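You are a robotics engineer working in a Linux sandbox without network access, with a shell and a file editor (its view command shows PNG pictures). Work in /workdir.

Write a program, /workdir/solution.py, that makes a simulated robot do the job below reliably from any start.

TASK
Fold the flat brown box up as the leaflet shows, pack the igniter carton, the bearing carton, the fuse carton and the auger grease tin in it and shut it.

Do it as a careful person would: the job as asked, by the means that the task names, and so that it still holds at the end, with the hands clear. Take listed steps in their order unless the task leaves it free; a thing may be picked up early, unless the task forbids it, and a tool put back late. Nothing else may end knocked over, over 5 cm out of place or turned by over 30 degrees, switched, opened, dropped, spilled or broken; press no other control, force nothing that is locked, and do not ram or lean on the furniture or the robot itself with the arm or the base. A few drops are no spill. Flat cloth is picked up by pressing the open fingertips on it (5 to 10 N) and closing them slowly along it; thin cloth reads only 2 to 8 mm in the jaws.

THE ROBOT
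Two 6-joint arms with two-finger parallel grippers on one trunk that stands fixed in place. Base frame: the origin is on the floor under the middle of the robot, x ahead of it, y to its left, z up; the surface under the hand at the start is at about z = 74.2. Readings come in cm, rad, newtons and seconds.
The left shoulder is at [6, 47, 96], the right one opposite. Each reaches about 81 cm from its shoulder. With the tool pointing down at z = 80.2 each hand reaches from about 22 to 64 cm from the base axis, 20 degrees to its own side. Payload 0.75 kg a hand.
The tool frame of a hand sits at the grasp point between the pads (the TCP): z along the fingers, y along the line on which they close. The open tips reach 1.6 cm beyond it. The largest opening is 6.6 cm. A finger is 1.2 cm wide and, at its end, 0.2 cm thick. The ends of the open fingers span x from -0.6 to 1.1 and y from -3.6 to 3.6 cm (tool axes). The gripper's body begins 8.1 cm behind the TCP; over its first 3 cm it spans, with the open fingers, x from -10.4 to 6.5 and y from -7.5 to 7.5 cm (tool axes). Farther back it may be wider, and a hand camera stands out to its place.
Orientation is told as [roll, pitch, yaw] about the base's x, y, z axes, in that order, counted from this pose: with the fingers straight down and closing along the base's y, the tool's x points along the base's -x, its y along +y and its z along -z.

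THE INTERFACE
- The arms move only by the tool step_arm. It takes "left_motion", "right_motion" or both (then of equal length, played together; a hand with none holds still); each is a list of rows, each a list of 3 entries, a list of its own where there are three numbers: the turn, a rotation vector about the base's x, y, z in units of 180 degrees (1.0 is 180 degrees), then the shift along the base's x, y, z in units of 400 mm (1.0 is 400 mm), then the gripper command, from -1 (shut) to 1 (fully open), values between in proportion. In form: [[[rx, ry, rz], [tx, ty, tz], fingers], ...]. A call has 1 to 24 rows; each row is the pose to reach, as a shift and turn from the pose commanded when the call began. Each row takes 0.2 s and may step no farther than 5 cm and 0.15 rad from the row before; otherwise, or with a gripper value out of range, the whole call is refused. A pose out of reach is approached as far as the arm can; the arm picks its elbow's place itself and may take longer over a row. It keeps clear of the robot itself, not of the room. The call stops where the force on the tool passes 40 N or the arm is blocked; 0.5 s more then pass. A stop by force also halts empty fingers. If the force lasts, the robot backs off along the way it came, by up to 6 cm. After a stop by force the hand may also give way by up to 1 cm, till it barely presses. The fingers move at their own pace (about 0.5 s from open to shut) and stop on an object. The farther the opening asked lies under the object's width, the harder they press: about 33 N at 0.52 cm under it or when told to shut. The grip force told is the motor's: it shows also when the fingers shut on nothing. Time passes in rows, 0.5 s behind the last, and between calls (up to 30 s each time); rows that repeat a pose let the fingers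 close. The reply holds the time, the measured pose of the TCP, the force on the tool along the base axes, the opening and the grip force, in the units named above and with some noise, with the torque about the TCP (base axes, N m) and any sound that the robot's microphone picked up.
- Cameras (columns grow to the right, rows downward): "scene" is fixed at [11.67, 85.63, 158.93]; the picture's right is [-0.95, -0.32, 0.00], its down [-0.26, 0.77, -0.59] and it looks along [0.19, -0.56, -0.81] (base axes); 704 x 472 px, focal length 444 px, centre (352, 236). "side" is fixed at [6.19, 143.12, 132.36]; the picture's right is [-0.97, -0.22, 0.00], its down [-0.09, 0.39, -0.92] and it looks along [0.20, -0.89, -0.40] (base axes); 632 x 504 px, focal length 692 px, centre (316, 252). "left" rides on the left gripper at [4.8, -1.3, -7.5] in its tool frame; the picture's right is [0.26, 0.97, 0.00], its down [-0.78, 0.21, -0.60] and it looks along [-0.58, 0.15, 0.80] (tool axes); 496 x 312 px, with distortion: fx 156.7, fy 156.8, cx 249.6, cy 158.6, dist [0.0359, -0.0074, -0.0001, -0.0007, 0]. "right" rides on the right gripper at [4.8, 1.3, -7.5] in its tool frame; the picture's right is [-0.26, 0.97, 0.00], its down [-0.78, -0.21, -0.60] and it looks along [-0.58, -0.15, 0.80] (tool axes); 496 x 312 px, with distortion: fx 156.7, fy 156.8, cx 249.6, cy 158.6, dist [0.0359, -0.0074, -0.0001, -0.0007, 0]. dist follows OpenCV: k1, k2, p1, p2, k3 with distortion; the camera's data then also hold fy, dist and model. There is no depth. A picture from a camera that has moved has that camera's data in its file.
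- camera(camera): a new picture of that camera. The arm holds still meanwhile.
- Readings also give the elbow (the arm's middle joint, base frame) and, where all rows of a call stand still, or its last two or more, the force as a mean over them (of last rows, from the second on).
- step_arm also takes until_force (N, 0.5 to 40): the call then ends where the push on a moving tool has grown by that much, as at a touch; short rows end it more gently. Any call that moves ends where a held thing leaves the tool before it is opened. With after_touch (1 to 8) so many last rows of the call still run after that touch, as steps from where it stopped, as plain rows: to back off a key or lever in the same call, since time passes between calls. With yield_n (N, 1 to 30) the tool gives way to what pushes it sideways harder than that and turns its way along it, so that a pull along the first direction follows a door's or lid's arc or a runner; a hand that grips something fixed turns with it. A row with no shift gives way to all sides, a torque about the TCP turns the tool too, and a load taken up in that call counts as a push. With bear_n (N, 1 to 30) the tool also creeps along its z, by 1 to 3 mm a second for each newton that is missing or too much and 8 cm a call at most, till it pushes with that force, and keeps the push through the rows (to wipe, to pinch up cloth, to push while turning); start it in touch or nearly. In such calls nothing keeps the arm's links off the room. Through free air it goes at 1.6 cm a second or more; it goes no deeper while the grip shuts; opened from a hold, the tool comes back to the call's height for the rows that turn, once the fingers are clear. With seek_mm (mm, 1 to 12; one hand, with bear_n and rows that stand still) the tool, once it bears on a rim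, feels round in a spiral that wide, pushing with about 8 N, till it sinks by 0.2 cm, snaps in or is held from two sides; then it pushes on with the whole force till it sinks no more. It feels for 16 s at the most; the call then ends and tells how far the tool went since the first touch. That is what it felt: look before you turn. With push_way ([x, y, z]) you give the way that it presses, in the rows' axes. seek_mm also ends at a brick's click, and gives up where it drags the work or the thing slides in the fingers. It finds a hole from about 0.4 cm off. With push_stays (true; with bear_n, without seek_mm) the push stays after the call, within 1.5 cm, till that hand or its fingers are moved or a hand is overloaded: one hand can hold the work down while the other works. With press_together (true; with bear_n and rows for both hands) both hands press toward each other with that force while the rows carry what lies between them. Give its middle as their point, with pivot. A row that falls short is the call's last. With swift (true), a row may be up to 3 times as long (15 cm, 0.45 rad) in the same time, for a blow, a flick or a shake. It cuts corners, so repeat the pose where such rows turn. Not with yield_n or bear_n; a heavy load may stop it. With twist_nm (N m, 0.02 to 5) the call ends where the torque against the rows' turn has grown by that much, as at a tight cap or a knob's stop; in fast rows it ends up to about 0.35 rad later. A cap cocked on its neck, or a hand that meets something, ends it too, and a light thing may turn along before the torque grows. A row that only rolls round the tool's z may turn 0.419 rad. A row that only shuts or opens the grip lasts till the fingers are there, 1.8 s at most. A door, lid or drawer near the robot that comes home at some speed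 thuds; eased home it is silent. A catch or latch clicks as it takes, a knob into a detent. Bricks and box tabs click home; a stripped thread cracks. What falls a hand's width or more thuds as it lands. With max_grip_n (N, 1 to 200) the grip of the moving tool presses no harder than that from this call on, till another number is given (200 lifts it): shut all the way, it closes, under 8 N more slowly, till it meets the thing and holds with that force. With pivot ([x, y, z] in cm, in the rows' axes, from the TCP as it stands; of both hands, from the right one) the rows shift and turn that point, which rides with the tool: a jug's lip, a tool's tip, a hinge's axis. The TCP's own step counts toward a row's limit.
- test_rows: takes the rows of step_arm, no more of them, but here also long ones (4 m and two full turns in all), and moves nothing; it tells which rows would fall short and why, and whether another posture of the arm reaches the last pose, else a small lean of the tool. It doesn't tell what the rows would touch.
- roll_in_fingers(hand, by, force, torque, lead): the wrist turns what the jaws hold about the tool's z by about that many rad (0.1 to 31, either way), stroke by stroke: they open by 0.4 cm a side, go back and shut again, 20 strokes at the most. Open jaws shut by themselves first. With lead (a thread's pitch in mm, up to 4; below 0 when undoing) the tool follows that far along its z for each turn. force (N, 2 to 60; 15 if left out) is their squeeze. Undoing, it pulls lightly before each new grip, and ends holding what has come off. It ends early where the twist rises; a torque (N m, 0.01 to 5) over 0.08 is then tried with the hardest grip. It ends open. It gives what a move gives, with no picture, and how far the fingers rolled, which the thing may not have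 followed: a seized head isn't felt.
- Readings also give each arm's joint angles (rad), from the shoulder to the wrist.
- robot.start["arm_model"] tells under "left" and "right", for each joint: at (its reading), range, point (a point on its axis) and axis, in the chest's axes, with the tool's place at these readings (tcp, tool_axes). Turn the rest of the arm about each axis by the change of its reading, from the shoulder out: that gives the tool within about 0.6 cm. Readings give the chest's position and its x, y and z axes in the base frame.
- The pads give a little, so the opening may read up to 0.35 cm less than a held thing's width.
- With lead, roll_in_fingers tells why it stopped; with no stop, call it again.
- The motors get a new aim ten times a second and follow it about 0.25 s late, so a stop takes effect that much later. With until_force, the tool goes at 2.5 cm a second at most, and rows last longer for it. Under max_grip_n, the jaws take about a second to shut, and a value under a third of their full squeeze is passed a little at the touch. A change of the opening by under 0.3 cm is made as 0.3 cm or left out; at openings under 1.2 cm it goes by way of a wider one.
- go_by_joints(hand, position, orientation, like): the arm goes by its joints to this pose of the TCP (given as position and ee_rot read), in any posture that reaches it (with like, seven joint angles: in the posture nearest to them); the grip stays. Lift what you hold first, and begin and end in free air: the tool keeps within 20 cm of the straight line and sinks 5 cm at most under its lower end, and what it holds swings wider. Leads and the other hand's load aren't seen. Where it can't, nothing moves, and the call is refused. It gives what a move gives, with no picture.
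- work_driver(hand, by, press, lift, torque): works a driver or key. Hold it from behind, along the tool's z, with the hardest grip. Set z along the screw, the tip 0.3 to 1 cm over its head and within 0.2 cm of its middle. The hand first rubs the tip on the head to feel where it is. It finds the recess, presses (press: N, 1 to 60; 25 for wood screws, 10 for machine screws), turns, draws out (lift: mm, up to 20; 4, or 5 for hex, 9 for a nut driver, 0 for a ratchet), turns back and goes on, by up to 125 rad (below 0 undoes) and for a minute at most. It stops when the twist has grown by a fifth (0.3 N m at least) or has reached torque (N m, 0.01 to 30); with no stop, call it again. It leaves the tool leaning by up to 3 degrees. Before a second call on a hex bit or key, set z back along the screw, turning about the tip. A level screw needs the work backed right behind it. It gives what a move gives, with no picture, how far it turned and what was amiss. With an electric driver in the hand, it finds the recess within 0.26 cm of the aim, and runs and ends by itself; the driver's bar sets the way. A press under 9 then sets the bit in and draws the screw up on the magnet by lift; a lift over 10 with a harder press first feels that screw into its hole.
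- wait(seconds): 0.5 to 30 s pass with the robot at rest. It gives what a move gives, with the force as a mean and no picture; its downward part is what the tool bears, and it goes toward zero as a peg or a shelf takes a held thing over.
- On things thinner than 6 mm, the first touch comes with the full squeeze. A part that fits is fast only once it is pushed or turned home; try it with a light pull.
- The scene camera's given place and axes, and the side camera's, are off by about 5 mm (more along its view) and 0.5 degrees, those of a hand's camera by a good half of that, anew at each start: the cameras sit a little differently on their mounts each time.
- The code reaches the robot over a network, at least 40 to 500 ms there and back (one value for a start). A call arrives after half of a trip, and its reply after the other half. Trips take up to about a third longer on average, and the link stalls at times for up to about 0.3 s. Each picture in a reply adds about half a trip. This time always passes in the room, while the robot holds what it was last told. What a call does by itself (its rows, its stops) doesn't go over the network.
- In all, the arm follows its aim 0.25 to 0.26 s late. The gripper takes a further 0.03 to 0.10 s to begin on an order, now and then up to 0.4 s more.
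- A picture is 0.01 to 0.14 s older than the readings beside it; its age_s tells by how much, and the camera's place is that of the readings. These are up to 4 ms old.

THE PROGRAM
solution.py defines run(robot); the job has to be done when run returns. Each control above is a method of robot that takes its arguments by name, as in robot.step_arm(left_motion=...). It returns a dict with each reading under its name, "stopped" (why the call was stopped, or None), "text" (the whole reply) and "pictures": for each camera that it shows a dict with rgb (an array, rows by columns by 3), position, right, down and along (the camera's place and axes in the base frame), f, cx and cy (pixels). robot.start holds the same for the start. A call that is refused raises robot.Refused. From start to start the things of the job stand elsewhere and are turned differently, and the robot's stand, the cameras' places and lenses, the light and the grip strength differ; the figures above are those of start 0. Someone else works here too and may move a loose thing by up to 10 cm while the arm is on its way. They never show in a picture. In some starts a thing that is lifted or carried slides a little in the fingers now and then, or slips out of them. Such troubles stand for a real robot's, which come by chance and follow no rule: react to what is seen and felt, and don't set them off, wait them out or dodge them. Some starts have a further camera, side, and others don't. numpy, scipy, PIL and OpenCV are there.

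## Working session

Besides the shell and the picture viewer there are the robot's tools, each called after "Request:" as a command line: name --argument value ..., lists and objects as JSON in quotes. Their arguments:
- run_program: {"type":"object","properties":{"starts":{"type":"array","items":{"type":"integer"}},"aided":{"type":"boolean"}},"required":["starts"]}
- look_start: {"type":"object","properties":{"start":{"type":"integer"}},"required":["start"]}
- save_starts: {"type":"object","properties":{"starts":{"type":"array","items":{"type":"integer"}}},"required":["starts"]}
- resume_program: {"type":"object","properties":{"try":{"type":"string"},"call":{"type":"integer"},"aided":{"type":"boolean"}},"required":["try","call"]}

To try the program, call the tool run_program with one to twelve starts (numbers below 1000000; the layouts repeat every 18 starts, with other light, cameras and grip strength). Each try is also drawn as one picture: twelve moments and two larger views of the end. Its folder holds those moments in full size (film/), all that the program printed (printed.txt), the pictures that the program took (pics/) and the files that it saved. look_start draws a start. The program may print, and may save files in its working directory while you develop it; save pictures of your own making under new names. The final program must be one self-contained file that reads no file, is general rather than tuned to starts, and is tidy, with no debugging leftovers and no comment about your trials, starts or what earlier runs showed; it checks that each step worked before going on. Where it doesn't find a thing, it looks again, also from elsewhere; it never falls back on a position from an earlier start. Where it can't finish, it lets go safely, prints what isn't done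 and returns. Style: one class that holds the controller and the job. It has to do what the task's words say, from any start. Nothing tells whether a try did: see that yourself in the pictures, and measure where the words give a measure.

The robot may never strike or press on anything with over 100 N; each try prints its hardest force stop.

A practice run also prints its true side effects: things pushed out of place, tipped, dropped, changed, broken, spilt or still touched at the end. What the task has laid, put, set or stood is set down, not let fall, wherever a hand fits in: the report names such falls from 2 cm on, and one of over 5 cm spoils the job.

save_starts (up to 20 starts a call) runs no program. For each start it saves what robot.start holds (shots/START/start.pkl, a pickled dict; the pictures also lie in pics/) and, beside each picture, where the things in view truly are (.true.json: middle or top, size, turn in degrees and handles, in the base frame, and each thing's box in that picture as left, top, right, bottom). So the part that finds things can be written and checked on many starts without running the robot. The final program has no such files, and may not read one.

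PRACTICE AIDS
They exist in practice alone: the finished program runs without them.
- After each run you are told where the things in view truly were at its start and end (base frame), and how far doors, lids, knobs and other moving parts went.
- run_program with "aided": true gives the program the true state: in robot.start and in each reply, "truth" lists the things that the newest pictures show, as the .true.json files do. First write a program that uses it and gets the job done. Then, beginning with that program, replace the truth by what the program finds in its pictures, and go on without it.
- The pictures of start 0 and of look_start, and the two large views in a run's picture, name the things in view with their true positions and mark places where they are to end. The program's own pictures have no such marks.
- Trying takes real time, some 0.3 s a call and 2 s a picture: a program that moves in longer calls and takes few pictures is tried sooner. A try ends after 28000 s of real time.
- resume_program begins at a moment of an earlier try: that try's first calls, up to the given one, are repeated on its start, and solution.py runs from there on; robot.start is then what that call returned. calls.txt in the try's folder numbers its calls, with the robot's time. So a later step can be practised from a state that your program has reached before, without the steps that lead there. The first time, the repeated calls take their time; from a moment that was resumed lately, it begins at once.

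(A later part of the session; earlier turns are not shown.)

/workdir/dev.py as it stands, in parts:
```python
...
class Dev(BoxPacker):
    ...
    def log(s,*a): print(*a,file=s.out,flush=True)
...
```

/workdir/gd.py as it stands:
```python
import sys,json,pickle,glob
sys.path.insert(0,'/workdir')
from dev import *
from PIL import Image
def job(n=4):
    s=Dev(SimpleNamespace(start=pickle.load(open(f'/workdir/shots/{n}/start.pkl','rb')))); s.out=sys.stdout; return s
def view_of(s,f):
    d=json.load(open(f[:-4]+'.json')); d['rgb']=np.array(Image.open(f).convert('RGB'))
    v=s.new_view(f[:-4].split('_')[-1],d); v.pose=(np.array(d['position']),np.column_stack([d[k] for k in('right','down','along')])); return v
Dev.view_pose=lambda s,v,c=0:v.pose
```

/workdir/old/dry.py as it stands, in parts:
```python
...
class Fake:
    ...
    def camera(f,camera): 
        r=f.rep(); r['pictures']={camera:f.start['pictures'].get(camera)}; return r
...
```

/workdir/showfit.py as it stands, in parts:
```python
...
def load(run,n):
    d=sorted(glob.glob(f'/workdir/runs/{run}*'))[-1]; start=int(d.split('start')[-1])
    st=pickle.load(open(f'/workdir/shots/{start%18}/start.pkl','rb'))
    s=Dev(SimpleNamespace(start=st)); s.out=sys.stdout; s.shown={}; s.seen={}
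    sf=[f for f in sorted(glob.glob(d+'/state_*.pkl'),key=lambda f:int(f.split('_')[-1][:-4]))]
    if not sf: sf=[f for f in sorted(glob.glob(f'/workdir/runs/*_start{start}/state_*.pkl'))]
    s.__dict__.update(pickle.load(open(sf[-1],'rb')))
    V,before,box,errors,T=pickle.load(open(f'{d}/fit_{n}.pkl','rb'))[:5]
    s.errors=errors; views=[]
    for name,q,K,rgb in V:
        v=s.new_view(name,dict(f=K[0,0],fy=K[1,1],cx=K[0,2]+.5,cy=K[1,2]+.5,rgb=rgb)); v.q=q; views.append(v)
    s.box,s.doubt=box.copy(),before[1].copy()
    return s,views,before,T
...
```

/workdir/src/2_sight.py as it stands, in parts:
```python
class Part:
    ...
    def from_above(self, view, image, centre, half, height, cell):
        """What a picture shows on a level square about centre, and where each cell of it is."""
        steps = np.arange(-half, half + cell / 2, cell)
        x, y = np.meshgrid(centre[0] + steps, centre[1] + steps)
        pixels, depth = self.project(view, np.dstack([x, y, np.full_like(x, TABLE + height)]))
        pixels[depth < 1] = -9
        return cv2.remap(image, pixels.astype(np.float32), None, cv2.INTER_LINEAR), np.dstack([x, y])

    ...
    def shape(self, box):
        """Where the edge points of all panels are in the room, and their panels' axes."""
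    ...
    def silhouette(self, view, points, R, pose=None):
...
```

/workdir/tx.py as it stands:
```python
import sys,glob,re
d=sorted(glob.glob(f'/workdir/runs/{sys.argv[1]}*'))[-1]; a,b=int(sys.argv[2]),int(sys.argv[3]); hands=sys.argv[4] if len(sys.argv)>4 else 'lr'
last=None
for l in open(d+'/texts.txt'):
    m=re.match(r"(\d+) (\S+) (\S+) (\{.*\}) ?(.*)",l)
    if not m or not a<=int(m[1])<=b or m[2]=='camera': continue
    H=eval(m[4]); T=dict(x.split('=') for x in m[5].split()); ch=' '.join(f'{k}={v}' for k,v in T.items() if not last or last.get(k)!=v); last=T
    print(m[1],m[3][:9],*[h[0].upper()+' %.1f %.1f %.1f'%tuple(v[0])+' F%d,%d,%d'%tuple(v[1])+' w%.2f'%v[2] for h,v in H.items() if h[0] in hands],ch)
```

```bash
cd /workdir && for s in 6 1 2 5 8 10 11 12; do n=$(grep "^#.* shut_lid" runs/073_start$s/log.txt | head -1 | cut -c2- | cut -d' ' -f1); echo "== $s $(grep "^#$n " runs/073_start$s/log.txt | cut -c1-110)"; python3 tx.py 073_start$s $((n+2)) $((n+8)) r | sed 's/ play//; s/ [fn][A-Z]*=[-0-9.]*//g; s/ \(FW\|WT\|IW\|x\|yaw\)=[-0-9.]*//g' | grep -v "^$((n+3)) "; done
```

```text
== 6 #638 shut_lid 34.7 -3.7 -3.1 e[0.6 0.4 0.9] q=0.96 BW=92 L=66
640 R 0.1 -7.7 9.8 F1,1,3 w6.46 y=-4.1 BW=90.5 L=69 LF=58.3
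642 R 0.0 -7.7 9.6 F1,1,3 w6.48 L=69.4
643 R 0.1 -6.1 9.2 F0,-2,2 w3.44 y=-3.8 BW=85.6 L=76.4 LF=94.3
644 R 0.3 -6.3 6.9 F1,-2,2 w3.25 y=-3.7 BW=86.5 L=82.6 LF=99.2
645 R 0.3 -8.0 6.5 F-7,-6,24 w6.24 y=-5.6 BW=86.6 L=83.6 LF=92.2
646 R 0.9 -7.4 6.8 F-2,-2,8 w6.24 y=-4.9 L=83.5 LF=91.2
== 1 #619 shut_lid 33.9 -4.7 -3.3 e[-0.1  0.1 -0.1] q=0.97 BW=89 L=66
621 R -0.3 2.7 0.4 F4,5,22 w0.00 y=2.4 BW=32.9 L=8 LF=-1.5
623 R -0.2 2.7 0.4 F3,4,23 w0.00 y=2.3 BW=34.8 L=8.5 LF=1.4
624 R -0.3 2.7 0.4 F1,0,6 w0.00 BW=36.5 L=7.6 LF=1.3
625 R -0.2 2.7 0.3 F1,4,17 w0.00 BW=36.6 L=7.3
626 R -0.2 2.7 0.3 F3,4,15 w0.00 BW=38.1 L=7
627 R -0.2 2.6 0.3 F2,4,16 w0.00 BW=33
== 2 #627 shut_lid 34.2 -4.0 -3.1 e[0.7 0.4 0.6] q=0.96 WT=82(86) BW=91 L=67 LF=59~3
629 R 0.1 -7.6 10.1 F0,1,3 w6.46 y=-4.4 BW=90.5 L=67.5 LF=58.2
631 R 0.0 -7.7 9.9 F1,1,2 w6.46 BW=90.4 L=68.3
632 R 0.1 -6.1 9.2 F0,-3,3 w3.47 y=-4.2 BW=85.5 L=76.1 LF=97.1
633 R 0.2 -6.6 6.9 F-1,-3,2 w3.46 BW=86.5 L=83.5 LF=98.3
634 R 0.2 -8.2 5.3 F0,0,3 w6.25 y=-4.7 BW=86.9 L=87.2 LF=90.4
635 R -0.1 -8.5 3.0 F1,0,8 w6.28 BW=87.6 L=94.6 LF=85.1
== 5 #695 shut_lid 34.5 -4.3 -2.5 e[-0.1 -0.   0.4] q=0.97 BW=88(90) L=68(65)
697 R 0.0 -7.7 9.7 F0,1,2 w6.45 y=-4.3 BW=90.5 L=69.4 LF=58.3
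699 R 0.1 -7.8 9.7 F0,0,2 w6.45 L=69.9
700 R 0.1 -6.2 9.0 F-1,-3,2 w3.45 y=-4.5 BW=85.8 L=77.9 LF=100
701 R 0.1 -6.7 6.7 F0,-4,4 w3.42 y=-4.4 BW=86.8 L=85.3 LF=101
702 R -0.0 -8.4 5.0 F1,1,3 w6.27 y=-5.9 BW=87.1 L=88.5 LF=89.9
703 R -0.2 -8.3 3.0 F-2,-5,12 w6.30 y=-5.8 BW=87.5 L=94.7 LF=85.1
== 8 #693 shut_lid 34.1 -4.8 -2.9 e[-0.4  0.2  0.3] q=0.94 BW=94(90) L=60(64)
695 R -0.0 -7.9 9.9 F2,1,2 w6.47 y=-5 BW=90.5 L=68.7 LF=58.4
697 R -0.1 -7.9 9.8 F1,2,1 w6.50 L=69.2
698 R 0.0 -6.1 9.3 F-1,-1,2 w3.38 y=-4.9 BW=85.4 L=74.8 LF=96.1
699 R 0.1 -6.5 6.9 F0,-2,2 w3.38 BW=86.4 L=82.4 LF=98.2
700 R -0.1 -8.2 5.3 F1,0,4 w6.28 y=-6.6 BW=86.9 L=86.9 LF=90.5
701 R -0.2 -8.4 3.0 F-2,-3,10 w6.30 y=-6.5 BW=87.5 L=94.7 LF=85.1
== 10 #675 shut_lid 33.9 -4.4 -3.7 e[0.2 0.4 0.3] q=0.97 WT=82(87) IW=98(92) BW=92 L=63 fBE=85(90)
677 R 0.1 -7.7 9.9 F0,1,2 w6.46 y=-4.8 BW=90.5 L=68.4 LF=59.4
679 R 0.1 -7.8 9.8 F0,0,1 w6.46 L=69
680 R 0.3 -6.1 9.3 F1,-3,4 w3.42 y=-4.5 BW=85.5 L=75.9 LF=92
681 R 0.2 -6.6 6.8 F1,-2,2 w3.42 BW=86.5 L=82.6 LF=94.5
682 R 0.1 -8.4 5.2 F0,1,2 w6.23 y=-6.5 BW=87 L=87.3 LF=90.4
683 R -0.0 -8.5 3.0 F-2,-4,10 w6.27 BW=87.5 L=94.7 LF=85
== 11 #727 shut_lid 33.7 -4.3 -2.6 e[-0.4  0.2  0.4] q=0.95 WT=82(86) IW=98(93) BW=91 L=65 LF=64~4 fBE=85(90) nW=99~
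729 R 0.1 -7.5 10.0 F2,1,4 w6.47 y=-4.5 BW=90.5 L=68.4 LF=62.8
731 R -0.0 -7.6 9.8 F1,1,1 w6.47 L=68.9
732 R 0.4 -5.9 9.4 F1,-1,3 w3.22 y=-4.3 BW=85.4 L=75.2 LF=99.5
733 R 0.4 -6.4 7.1 F1,-1,2 w3.25 BW=86.4 L=82.3 LF=100
734 R 0.2 -8.2 5.3 F1,1,3 w6.33 y=-5.9 BW=86.9 L=86.9 LF=90.6
735 R 0.1 -8.3 3.1 F-1,-3,10 w6.36 BW=87.6 L=94.6 LF=85.1
== 12 #822 shut_lid 33.8 -5.0 -3.7 e[-0.5 -0.4  0.6] q=0.96 WT=82(87) BW=87(90) L=67(63)
824 R 0.0 -7.7 9.9 F0,0,2 w6.48 y=-4.6 BW=90.5 L=69.1 LF=58.7
826 R 0.1 -7.7 9.8 F0,-1,3 w6.48 L=69.5
827 R 0.1 -6.1 9.1 F0,-2,2 w3.47 y=-4.8 BW=86.5 L=74.4 LF=93.9
828 R 0.1 -6.6 6.9 F0,-2,1 w3.32 L=82.5 LF=95.4
829 R 0.1 -8.2 5.2 F0,1,4 w6.31 y=-5.5 BW=87 L=87.5 LF=90.3
830 R -0.2 -8.4 2.9 F-1,-3,9 w6.31 BW=87.6 L=94.6 LF=85.1
```

```bash
cd /workdir && sed -i "s|glob.glob(f'/workdir/runs/{sys.argv\[1\]}\*')|glob.glob(f'/workdir/runs/{sys.argv[1]}')|" tx.py && sed -i "s|glob.glob(f'/workdir/runs/{run}\*')|glob.glob(f'/workdir/runs/{run}')|" showfit.py && for a in "10 261" "11 265" "12 289" "10 136" "11 197"; do set -- $a; echo == $a; python3 tx.py 073_start$1 $(($2-16)) $(($2-7)) r | sed 's/ play//; s/ [fn]BE=[-0-9.]*//g' | cut -c1-100; done
```

```text
== 10 261
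245 R -15.5 -4.4 1.7 F-2,-4,2 w6.61 x=38.9 y=4.5 yaw=-2.15 fS=82 fFE=-9.9 nS=35.4
246 R -15.4 -4.3 1.8 F-1,-3,1 w6.61 x=39 y=4.4
247 R -15.5 -4.2 1.8 F-2,-2,2 w6.61 
248 R -15.4 -4.3 1.1 F0,0,2 w6.61 nS=35.3
249 R -14.1 -4.4 1.4 F-8,-4,4 w6.61 nS=36.2
250 R -7.4 -4.4 2.6 F-10,-7,11 w6.61 yaw=-1.86 nS=140 nFE=-11.1
251 R -6.9 -4.3 2.0 F-12,-15,21 w6.61 x=39.1 y=4.5 nS=149 nFE=-34.3
252 R -6.6 -4.3 1.5 F-8,-11,16 w6.61 nS=160 nFE=-73.8
253 R -6.6 -4.3 1.5 F-1,-1,18 w6.61 nFE=-76.2
254 step R -6.7 -4.3 1.4 F0,2,18 w6.61 nFE=-77.1
== 11 265
249 R -15.7 -4.4 1.0 F-2,-4,2 w6.61 x=40.1 y=4.7 fS=82.6 fFE=-8.7 nS=25.1
250 R -15.6 -4.3 1.1 F0,-2,1 w6.61 x=40.2
251 R -15.6 -4.3 1.0 F-1,-1,1 w6.61 
252 R -15.7 -4.4 0.7 F-2,-4,5 w6.58 
253 R -14.5 -4.5 0.8 F-9,-6,5 w6.61 nS=25.5
254 R -7.4 -4.5 2.6 F-12,-10,12 w6.61 y=4.8 nS=142 nFE=-12.9
255 R -6.9 -4.3 2.2 F-16,-16,22 w6.61 x=40.3 y=4.9 nS=150 nFE=-35.6
256 R -6.6 -4.3 1.7 F-12,-13,18 w6.61 x=40.4 nS=160 nFE=-75
257 R -6.8 -4.3 1.8 F1,8,5 w6.61 nS=158 nFE=-71.8
258 step R -6.8 -4.4 1.8 F2,6,5 w6.61 nS=157 nFE=-69.3
== 12 289
273 R -15.9 -4.5 1.0 F0,0,2 w6.60 x=40.1 y=4.9 yaw=-1.07 fS=83.4 nS=26.1
274 R -15.9 -4.6 0.9 F1,0,1 w6.60 
275 R -15.9 -4.5 0.9 F1,0,2 w6.60 
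276 R -15.7 -4.2 0.8 F-4,-4,4 w6.58 x=40
277 R -14.6 -4.3 0.9 F-10,-8,4 w6.60 nS=27.4
278 R -7.4 -4.4 2.5 F-14,-11,13 w6.60 x=40.1 y=5 nS=143 nFE=-16
279 R -7.1 -4.2 2.2 F-12,-12,18 w6.60 x=40.2 y=5.1 nS=149 nFE=-34.3
280 R -6.9 -4.2 1.7 F-10,-9,15 w6.60 nS=158 nFE=-68.5
281 R -6.8 -4.2 1.6 F0,1,18 w6.60 nS=160 nFE=-75.7
282 step R -6.8 -4.2 1.6 F-2,2,17 w6.60 nFE=-76
== 10 136
120 R 15.9 -4.5 0.6 F1,-1,4 w6.61 x=33 y=7.3 fS=22
121 R 14.6 -4.3 0.9 F10,6,-2 w6.61 fS=27.4
122 R 7.2 -4.7 2.9 F6,2,8 w6.61 x=32.9 fS=138 fFE=-6.4
123 R 7.1 -4.6 2.6 F4,-3,15 w6.61 fS=143 fFE=-17.8
124 R 7.1 -4.5 2.4 F2,-3,16 w6.61 fS=146 fFE=-25.3
125 R 7.2 -4.8 2.7 F2,1,2 w6.61 fS=142 fFE=-18.9
126 step R 7.2 -4.8 2.7 F2,-1,2 w6.61 fS=140 fFE=-15.4
127 step R 7.3 -4.8 2.9 F2,-1,2 w6.61 fS=139 fFE=-13.9
128 step R 7.3 -4.8 2.9 F2,0,1 w6.61 fFE=-12.8
129 step R 7.3 -4.8 2.9 F2,2,2 w6.61 fS=138 fFE=-12
== 11 197
181 R 15.3 -4.4 0.9 F1,1,2 w6.58 x=32.4 y=7.4 yaw=1.86 fS=32.6
182 R 14.0 -4.0 1.6 F9,6,-1 w6.61 fS=36.4
183 R 7.2 -4.6 2.9 F6,2,12 w6.61 x=32.2 y=7.3 yaw=1.07 fS=139 fFE=-7.8
184 R 7.1 -4.4 2.6 F5,-1,14 w6.61 y=7.4 fS=143 fFE=-16.9
185 R 7.1 -4.4 2.4 F2,-3,16 w6.61 fS=145 fFE=-23.8
186 R 7.1 -4.6 2.6 F4,2,3 w6.61 fS=144 fFE=-23.2
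187 step R 7.1 -4.6 2.6 F3,3,2 w6.61 fS=142 fFE=-17.7
188 step R 7.2 -4.6 2.8 F4,2,1 w6.61 fS=140 fFE=-15.6
189 step R 7.2 -4.7 2.7 F4,2,0 w6.61 fFE=-14.2
190 step R 7.2 -4.7 2.7 F3,2,1 w6.61 fS=139 fFE=-13.3
```

```bash
cd /workdir && python3 tx.py 073_start10 160 173 | sed 's/ play//' | cut -c1-150; echo; python3 tx.py 073_start10 190 199 | sed 's/ play//' | cut -c1-150; echo;  python3 tx.py 073_start10 216 233 | sed 's/ play//' | cut -c1-150; echo; python3 tx.py 073_start11 222 238 | sed 's/ play//' | cut -c1-150
```

```text
160 L -9.3 6.2 0.4 F-1,-1,19 w5.78 R -9.3 -6.0 0.4 F1,5,17 w5.81 x=39.4 y=4.8 fS=82.3 fFE=-9.9 fBE=-9.9 nS=8.7
161 L -9.2 6.2 0.4 F-1,-1,27 w6.50 R -9.3 -6.1 0.3 F0,1,20 w5.81 nS=8.3
162 L -9.3 6.2 0.4 F1,-3,4 w6.54 R -9.3 -6.1 0.3 F0,0,22 w5.81 
163 L -9.3 6.2 0.4 F0,0,24 w6.57 R -9.3 -6.1 0.3 F2,2,18 w5.81 
164 L -9.3 6.2 0.4 F1,-2,18 w5.70 R -9.3 -6.1 0.3 F0,0,20 w5.81 
165 L -9.2 6.3 0.4 F1,-3,20 w5.70 R -9.3 -6.1 0.3 F-1,1,26 w6.54 
166 L -9.3 6.3 0.4 F-1,-1,23 w5.70 R -9.3 -6.0 0.4 F0,1,4 w6.57 nS=8.4
167 L -9.2 6.2 0.4 F1,-3,20 w5.70 R -9.4 -6.0 0.3 F3,6,17 w6.57 
168 L -9.3 6.2 0.4 F1,-3,21 w5.70 R -9.3 -6.2 0.4 F3,2,17 w5.62 fS=82.2
169 L -9.3 6.2 0.4 F-4,4,23 w5.62 R -9.8 -6.1 0.3 F-1,-2,22 w4.98 nS=21.8
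170 L -9.3 6.3 0.4 F-5,4,19 w5.47 R -10.2 -6.2 0.4 F-3,-4,18 w4.48 yaw=-1.07 nS=37.8
171 L -9.7 6.1 0.5 F-5,4,3 w4.60 R -10.2 -6.2 0.4 F-3,-2,19 w4.48 x=39.5 y=4.7
172 L -9.2 6.0 0.5 F-2,3,0 w6.57 R -10.3 -6.1 0.5 F-2,-2,5 w5.40 x=39.7 yaw=-1.86 nS=16.1
173 L -9.2 5.9 1.2 F-1,0,-2 w6.57 R -10.2 -6.1 0.5 F0,-1,1 w4.41 y=4.6

190 L -9.8 6.2 0.5 F-7,0,30 w5.32 R -9.6 -6.2 0.3 F-1,4,23 w5.62 x=39.4 y=4.7 yaw=-1.86 fS=82.1 fFE=-9.9 fBE=-9.9 nS=16.1
191 L -9.9 6.2 0.4 F-5,2,20 w4.75 R -9.6 -6.2 0.3 F-1,5,21 w5.40 nS=26.6
192 L -9.7 6.2 0.4 F-4,-1,26 w6.42 R -9.6 -6.2 0.3 F-1,5,22 w5.32 x=39.5 y=4.5 yaw=-2.93 nS=26.8
193 L -9.6 6.1 0.5 F-2,-3,4 w6.61 R -9.6 -6.2 0.4 F-2,2,23 w5.32 x=39.6
194 L -9.7 6.3 0.4 F5,-5,26 w6.50 R -9.6 -6.2 0.4 F0,5,20 w5.32 x=39.5
195 L -10.4 6.1 0.4 F-1,-4,28 w5.59 R -9.6 -6.3 0.3 F-2,2,24 w5.32 x=39.4 y=4.6 yaw=-1.86 nS=26.4
196 L -10.4 6.1 0.4 F-2,-3,26 w5.43 R -9.6 -6.3 0.3 F-2,0,27 w6.50 y=4.7 yaw=-1.07 nS=14.5
197 L -10.3 6.1 0.5 F0,-4,21 w5.02 R -9.6 -6.3 0.4 F0,2,5 w6.61 x=39.3 nS=13.9
198 L -10.1 6.2 0.5 F1,-4,19 w4.45 R -9.7 -6.3 0.4 F4,8,13 w6.57 nS=13.7
199 L -9.8 6.6 0.5 F1,-2,-2 w5.97 R -9.7 -6.4 0.4 F3,9,12 w6.57 

216 L -9.0 6.1 0.4 F0,-1,16 w5.78 R -9.0 -6.3 0.4 F3,7,16 w5.81 x=39.2 y=4.7 yaw=-1.07 fS=82.1 fFE=-9.9 fBE=-9.9 nS=13.8
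217 L -9.1 6.1 0.4 F-1,1,21 w5.70 R -9.1 -6.4 0.3 F1,3,20 w5.70 nS=22.9
218 L -9.1 6.1 0.4 F0,-2,24 w6.54 R -9.2 -6.4 0.3 F1,4,20 w5.66 nS=23
219 L -9.0 6.1 0.4 F0,-2,3 w6.57 R -9.1 -6.4 0.3 F2,5,22 w5.66 
220 L -9.1 6.0 0.4 F2,-4,24 w6.61 R -9.1 -6.4 0.3 F1,6,21 w5.66 
221 L -8.9 6.1 0.4 F4,-1,17 w5.36 R -9.2 -6.4 0.3 F3,3,22 w5.66 
222 L -8.9 6.2 0.4 F3,-2,19 w5.28 R -9.2 -6.3 0.3 F0,1,26 w6.50 
223 L -8.9 6.2 0.4 F2,-1,20 w5.28 R -9.2 -6.3 0.4 F2,4,2 w6.57 nS=23.1
224 L -9.0 6.2 0.4 F3,-2,19 w5.28 R -9.3 -6.3 0.3 F6,11,15 w6.57 
225 L -8.9 6.1 0.4 F2,-3,22 w5.24 R -9.2 -6.6 0.4 F3,6,14 w4.98 fS=82 nS=23.4
226 L -9.3 6.2 0.4 F-2,2,19 w5.02 R -9.8 -6.6 0.3 F-1,2,17 w4.37 nS=37
227 L -9.7 6.2 0.3 F-1,0,17 w4.22 R -10.1 -6.7 0.3 F-1,-4,15 w4.22 nS=53
228 L -10.2 6.1 0.5 F2,1,-1 w4.07 R -10.0 -6.7 0.4 F0,-5,16 w4.22 nS=53.2
229 L -10.0 5.7 0.5 F6,-4,-2 w6.61 R -10.0 -6.7 0.4 F-1,-5,16 w4.22 x=39.3 y=4.5 yaw=-2.15 nS=53.1
230 L -10.1 6.3 0.3 F2,5,20 w6.50 R -10.0 -6.6 0.4 F-2,-4,16 w4.22 
231 L -10.1 6.3 0.3 F3,4,24 w6.50 R -10.1 -6.6 0.4 F-3,-10,17 w4.03 nS=68.8
232 L -10.1 6.3 0.3 F4,3,24 w6.50 R -10.2 -6.3 0.7 F-5,-8,4 w3.84 nS=68.9
233 L -10.1 6.2 0.3 F2,3,22 w6.50 R -10.2 -5.9 0.7 F5,3,-2 w6.61 y=4.6 yaw=-1.86 nS=35.9

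222 L -9.5 6.2 0.4 F-3,-1,18 w5.74 R -9.4 -6.1 0.5 F0,2,25 w6.50 x=39.8 y=4.9 fS=82.7 fFE=-8.7 fBE=-8.7 nS=8.9
223 L -9.6 6.2 0.4 F-3,1,20 w5.74 R -9.4 -6.1 0.5 F0,1,5 w6.55 nS=9
224 L -9.6 6.2 0.4 F-2,0,19 w5.74 R -9.4 -6.1 0.5 F5,7,22 w6.55 
225 L -9.5 6.2 0.4 F-3,0,19 w5.74 R -9.4 -6.3 0.4 F2,2,23 w5.52 
226 L -9.5 6.1 0.5 F-1,-2,24 w6.50 R -9.4 -6.3 0.5 F1,3,20 w5.29 nS=8.9
227 L -9.6 6.2 0.4 F1,-5,0 w6.61 R -9.4 -6.3 0.5 F0,0,25 w5.29 
228 L -9.6 6.2 0.4 F4,-5,22 w6.55 R -9.4 -6.3 0.5 F2,4,21 w5.29 
229 L -9.7 6.3 0.4 F5,-5,17 w5.24 R -9.5 -6.3 0.5 F1,1,24 w5.24 
230 L -10.1 6.4 0.4 F-2,1,26 w5.10 R -10.0 -6.3 0.4 F-3,4,17 w4.68 nS=21.7
231 L -10.0 6.4 0.4 F-4,3,18 w4.98 R -10.3 -6.2 0.6 F-3,-4,20 w4.51 nS=37.3
232 L -10.4 6.2 0.6 F-4,2,2 w4.23 R -10.4 -6.3 0.5 F-3,-3,20 w4.51 
233 L -9.8 6.1 0.6 F3,-4,-2 w6.61 R -10.3 -6.3 0.5 F-5,-3,20 w4.48 x=39.9 y=4.8 fS=82.6 nS=36.9
234 L -9.9 6.6 0.3 F1,3,23 w6.44 R -10.2 -6.3 0.5 F-3,-2,18 w4.48 
235 L -9.9 6.6 0.3 F1,3,23 w6.44 R -10.3 -6.3 0.6 F-3,-2,17 w4.48 nS=54.1
236 L -9.9 6.5 0.3 F2,2,22 w6.44 R -10.3 -6.4 0.8 F-4,0,1 w4.31 nS=53.6
237 L -9.9 6.5 0.4 F0,2,21 w6.44 R -9.9 -6.4 0.9 F5,4,-2 w6.61 x=40 nS=25.1
238 L -9.7 6.1 8.3 F0,1,-3 w6.61 R -10.0 -6.0 8.5 F0,0,-3 w6.61 x=40.1 y=4.7
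```

```bash
cd /workdir && python3 showfit.py 073_start11 474 rm; sed -n '/lid_up saved/,/wings saved/p' runs/073_start11/log.txt | cut -c1-170
```

```text
False
[37.58  1.97 10.9  90.   82.   98.   36.24  9.64  1.13 90.   90.   85.    0.   90.   90.   85.    0.  ] 
 [38.    1.9  10.99 89.5  80.2  98.9  36.3   9.4   1.4  89.6  89.6  87.5   0.3  90.3  89.6  90.8   0.  ] 0.43828715365239296
== lid_up saved 445 clock None real 1002
#459 carry 37.5 2.2 10.8 e[-0.5  0.3 -0.2] q=0.82
#463 approach BAD 37.5 2.2 10.8 e[-0.5  0.3 -0.2] q=0.66
#474 approach BAD 37.6 2.0 10.9 e[-0.4  0.1 -0.1] q=0.49
#478 approach BAD 37.6 2.0 10.9 e[-0.4  0.1 -0.1] q=0.64
#482 approach BAD 37.6 2.0 10.9 e[-0.4  0.1 -0.1] q=0.63
TROUBLE 482 the box does not look as it should ['step:1368', 'bend_wing:1299', 'approach:346'] x=38 y=1.9 yaw=11 FW=89.5 WT=80.2 IW=98.9 BW=36.3 L=9.4 LF=1.4 fS=89.6 fFE=
#491 recover 37.5 1.4 10.9 e[-0.4  0.2 -0.1] q=0.98
   >> 507 stopped in row 11 (left hand): the held thing left the tool; the commanded pose is now the measured one
#515 bend_wing 37.4 1.1 11.3 e[-0.3  0.1  0.3] q=0.87 BW=34 fW=58
#519 approach BAD 37.4 1.1 11.3 e[-0.3  0.1  0.3] q=0.67
   >> 527 stopped in row 4 (left hand): the held thing left the tool; the commanded pose is now the measured one
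   >> 528 stopped in row 1 (left hand): the held thing left the tool; the commanded pose is now the measured one
   >> 530 stopped in row 3 (left hand): the held thing left the tool; the commanded pose is now the measured one
#539 press_wing 37.0 1.2 13.0 e[-0.4  0.3  0.1] q=0.83 BW=38 fW=96(93?)
#553 carry 35.1 2.2 -11.7 e[-0.4  0.2  0.1] q=0.92
#576 bend_wing 35.1 2.1 -12.0 e[-0.4  0.2  0.1] q=0.90 BW=35 nW=62
   >> 584 stopped in row 4 (left hand): the held thing left the tool; the commanded pose is now the measured one
   >> 586 stopped in row 3 (left hand): the held thing left the tool; the commanded pose is now the measured one
#595 press_wing 34.8 1.7 -13.5 e[-0.5  0.   0.2] q=0.91 nW=96
#599 approach BAD 34.8 1.7 -13.5 e[-0.4  0.   0.2] q=0.69
#614 bend_flap 34.8 1.8 -13.5 e[-0.4  0.2 -0.3] q=0.89 BW=26(28) L=13(10) LF=37(59)
#629 bend_flap 34.8 1.7 -13.4 e[-0.4  0.1 -0.3] q=0.94 LF=61
#643 carry 33.7 -4.3 -2.7 e[-0.3  0.2  0.2] q=0.98 BW=22
== wings saved 643 clock None real 1478
```

View /workdir/pics/a.png

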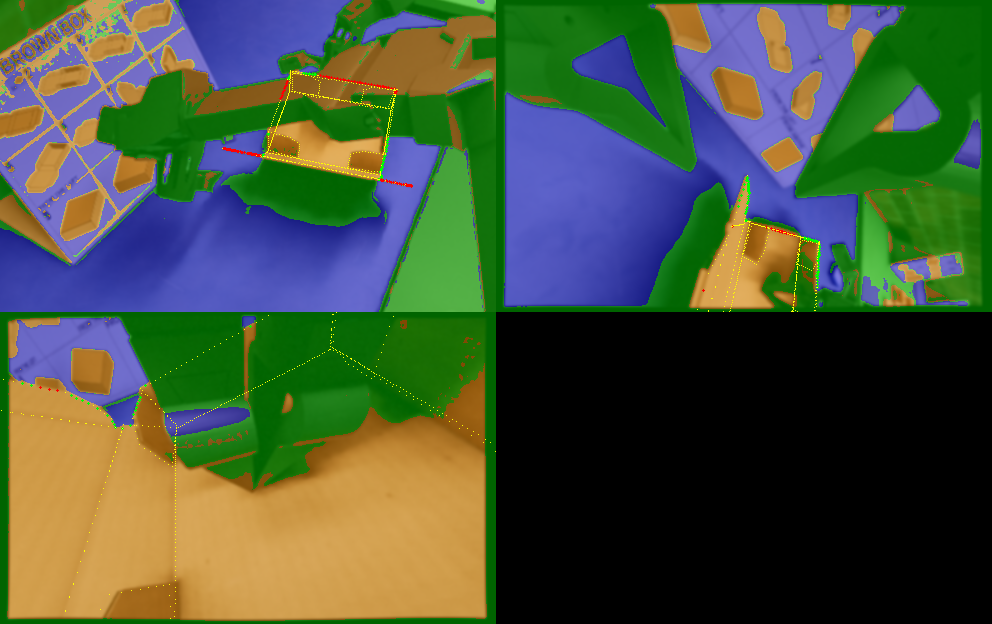

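```bash
cd /workdir && ls shots | tr '\n' ' '; cat > wb.py <<'EOF'
from showfit import *
for d in sorted(glob.glob('runs/07[13]_*')):
    run=d.split('/')[1]; n=sorted(int(f.split('_')[-1][:-4]) for f in glob.glob(d+'/fit_*.pkl'))
    o={}
    for k in n[:6]:
        s,views,before,T=load(run,k); P,R=s.shape(s.box)
        for v in views:
            m=cv2.erode(s.silhouette(v,P,R),np.ones((5,5)))>0; L=np.log(v.rgb+8); ab=np.dstack([L[...,0]-L[...,1],L[...,1]-L[...,2],v.rgb.max(2)])
            c=m&(v.sign>0); t=~m&(ab[...,0]+ab[...,1]<-.1)&(ab[...,2]>70)
            if c.sum()>500: o.setdefault(v.camera.name,[]).append(np.r_[np.median(ab[c],0),np.median(ab[t],0)[:2]])
    print(run[4:],' | '.join(k[:2]+' %.2f %.2f %d t %.2f %.2f'%tuple(np.median(x,0)) for k,x in sorted(o.items())))
EOF
python3 wb.py
```

```text
0 1 10 11 12 13 14 15 16 17 2 22 27 3 32 4 5 6 7 8 9 start0 le 0.23 0.32 199 t -0.12 -0.16 | ri 0.21 0.31 196 t -0.15 -0.18 | sc 0.17 0.29 191 t -0.18 -0.19 | si 0.19 0.29 188 t -0.16 -0.19
start14 le 0.19 0.34 211 t nan nan | ri 0.17 0.32 219 t -0.13 -0.09 | sc 0.13 0.29 207 t -0.17 -0.12 | si 0.15 0.30 222 t -0.14 -0.10
start3 le 0.16 0.30 196 t -0.15 -0.14 | ri 0.22 0.33 202 t -0.10 -0.12 | sc 0.16 0.30 187 t -0.14 -0.14 | si 0.19 0.30 216 t -0.11 -0.13
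start7 le 0.24 0.38 194 t -0.11 -0.10 | ri 0.20 0.38 191 t -0.15 -0.09 | sc 0.26 0.41 215 t -0.08 -0.06 | si 0.21 0.40 204 t -0.13 -0.08
start1 le 0.15 0.22 216 t -0.14 -0.17 | ri 0.16 0.24 212 t -0.14 -0.16 | sc 0.15 0.22 229 t -0.14 -0.18 | si 0.10 0.18 212 t -0.19 -0.21
start10 le 0.21 0.38 214 t -0.07 -0.06 | ri 0.09 0.30 209 t -0.21 -0.15 | sc 0.20 0.35 233 t -0.09 -0.08 | si 0.18 0.35 234 t -0.09 -0.08
start11 le 0.14 0.27 238 t -0.10 -0.06 | ri 0.11 0.25 212 t -0.13 -0.08 | sc 0.15 0.31 246 t -0.10 -0.04 | si 0.11 0.26 227 t -0.13 -0.08
start12 le 0.16 0.24 214 t -0.14 -0.16 | ri 0.17 0.26 178 t -0.16 -0.17 | sc 0.10 0.20 202 t -0.21 -0.21 | si 0.12 0.23 210 t -0.20 -0.18
start2 le 0.20 0.37 213 t -0.09 -0.08 | ri 0.18 0.33 195 t -0.12 -0.12 | sc 0.21 0.35 206 t -0.09 -0.09 | si 0.22 0.34 200 t -0.06 -0.09
start5 le 0.24 0.41 232 t -0.08 -0.06 | ri 0.24 0.42 197 t -0.08 -0.06 | sc 0.22 0.40 176 t -0.09 -0.07 | si 0.23 0.40 206 t -0.08 -0.06
start6 le 0.17 0.30 234 t -0.11 -0.10 | ri 0.19 0.32 211 t -0.09 -0.09 | sc 0.16 0.28 205 t -0.13 -0.14 | si 0.17 0.29 223 t -0.11 -0.10
start8 le 0.10 0.20 226 t -0.17 -0.13 | ri 0.10 0.20 222 t -0.19 -0.14 | sc 0.12 0.23 252 t -0.10 -0.08 | si 0.09 0.20 228 t -0.19 -0.11
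numpy/_core/fromnumeric.py:3860: RuntimeWarning: Mean of empty slice.
  return _methods._mean(a, axis=axis, dtype=dtype,
numpy/_core/_methods.py:136: RuntimeWarning: invalid value encountered in divide
  ret = um.true_divide(
```

```bash
cd /workdir && cat > wb2.py <<'EOF'
from gd import *
s=job()
for d in sorted(glob.glob('runs/07[13]_*')):
    o=[]
    for f in sorted(glob.glob(d+'/pics/000_*.png')):
        v=view_of(s,f); rgb=s.from_above(v,v.rgb,(45,8),24,0,.5)[0].reshape(-1,3); L=np.log(rgb[rgb.max(1)>70]+8)
        w=L[:,0]-L[:,2]; lo,hi=np.percentile(w,[8,30]); m=L[(w>=lo)&(w<=hi)].mean(0)
        o.append(v.camera.name[:2]+' %.2f %.2f (%d)'%(m[0]-m[1],m[1]-m[2],len(L)//100))
    print(d[9:],' | '.join(o))
EOF
python3 wb2.py; ls runs/073_start1/pics | head -4
```

```text
start0 le -0.13 -0.16 (60) | ri -0.17 -0.19 (66) | sc -0.18 -0.20 (88) | si -0.15 -0.19 (90)
start14 le -0.07 0.02 (57) | ri -0.15 -0.11 (48) | sc -0.07 -0.00 (83) | si -0.15 -0.11 (81)
start3 le -0.13 -0.09 (71) | ri -0.10 -0.12 (54) | sc -0.14 -0.13 (92) | si -0.09 -0.09 (79)
start7 le -0.12 -0.08 (56) | ri -0.16 -0.11 (66) | sc -0.08 -0.06 (84) | si -0.14 -0.08 (83)
start1 le -0.13 -0.16 (81) | ri -0.17 -0.19 (14) | sc -0.15 -0.18 (91) | si -0.19 -0.22 (88)
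start10 le -0.02 0.02 (83) | ri -0.21 -0.15 (27) | sc 0.01 0.03 (78) | si -0.06 -0.00 (82)
start11 le -0.06 -0.03 (75) | ri -0.13 -0.08 (33) | sc -0.09 -0.03 (93) | si -0.14 -0.08 (84)
start12 le -0.13 -0.15 (75) | ri -0.10 -0.12 (24) | sc -0.20 -0.21 (91) | si -0.18 -0.17 (89)
start2 le -0.11 -0.09 (54) | ri -0.14 -0.14 (53) | sc -0.10 -0.11 (88) | si -0.07 -0.11 (86)
start5 le -0.07 -0.05 (57) | ri -0.09 -0.06 (58) | sc -0.11 -0.08 (85) | si -0.08 -0.06 (86)
start6 le -0.09 -0.08 (78) | ri -0.11 -0.10 (56) | sc -0.13 -0.14 (90) | si -0.09 -0.09 (90)
start8 le -0.20 -0.16 (62) | ri -0.22 -0.17 (63) | sc -0.14 -0.12 (93) | si -0.20 -0.14 (92)
000_left.json
000_left.png
000_right.json
000_right.png
```

```bash
cd /workdir && sed -i 's/lo,hi=np.percentile(w,\[8,30\]); m=L\[(w>=lo)&(w<=hi)\].mean(0)/m=np.median(L[w<np.percentile(w,4)+.12],0)/; s/m\[0\]-m\[1\],m\[1\]-m\[2\]/*np.median(-np.diff(L[w<np.percentile(w,4)+.12],axis=1),0)/' wb2.py && python3 wb2.py
```

```text
start0 le -0.12 -0.16 (60) | ri -0.15 -0.18 (66) | sc -0.18 -0.19 (88) | si -0.15 -0.19 (90)
start14 le -0.12 -0.09 (57) | ri -0.14 -0.11 (48) | sc -0.18 -0.13 (83) | si -0.15 -0.12 (81)
start3 le -0.15 -0.15 (71) | ri -0.09 -0.13 (54) | sc -0.15 -0.14 (92) | si -0.10 -0.13 (79)
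start7 le -0.12 -0.11 (56) | ri -0.16 -0.10 (66) | sc -0.07 -0.06 (84) | si -0.14 -0.08 (83)
start1 le -0.14 -0.17 (81) | ri -0.15 -0.18 (14) | sc -0.14 -0.17 (91) | si -0.19 -0.22 (88)
start10 le -0.06 -0.06 (83) | ri -0.21 -0.15 (27) | sc -0.08 -0.08 (78) | si -0.09 -0.08 (82)
start11 le -0.11 -0.07 (75) | ri -0.14 -0.09 (33) | sc -0.10 -0.04 (93) | si -0.14 -0.08 (84)
start12 le -0.15 -0.17 (75) | ri -0.16 -0.17 (24) | sc -0.21 -0.21 (91) | si -0.19 -0.17 (89)
start2 le -0.11 -0.10 (54) | ri -0.13 -0.13 (53) | sc -0.09 -0.11 (88) | si -0.06 -0.10 (86)
start5 le -0.07 -0.05 (57) | ri -0.08 -0.05 (58) | sc -0.10 -0.07 (85) | si -0.08 -0.06 (86)
start6 le -0.10 -0.10 (78) | ri -0.11 -0.11 (56) | sc -0.13 -0.15 (90) | si -0.10 -0.10 (90)
start8 le -0.20 -0.16 (62) | ri -0.21 -0.16 (63) | sc -0.13 -0.12 (93) | si -0.20 -0.14 (92)
```

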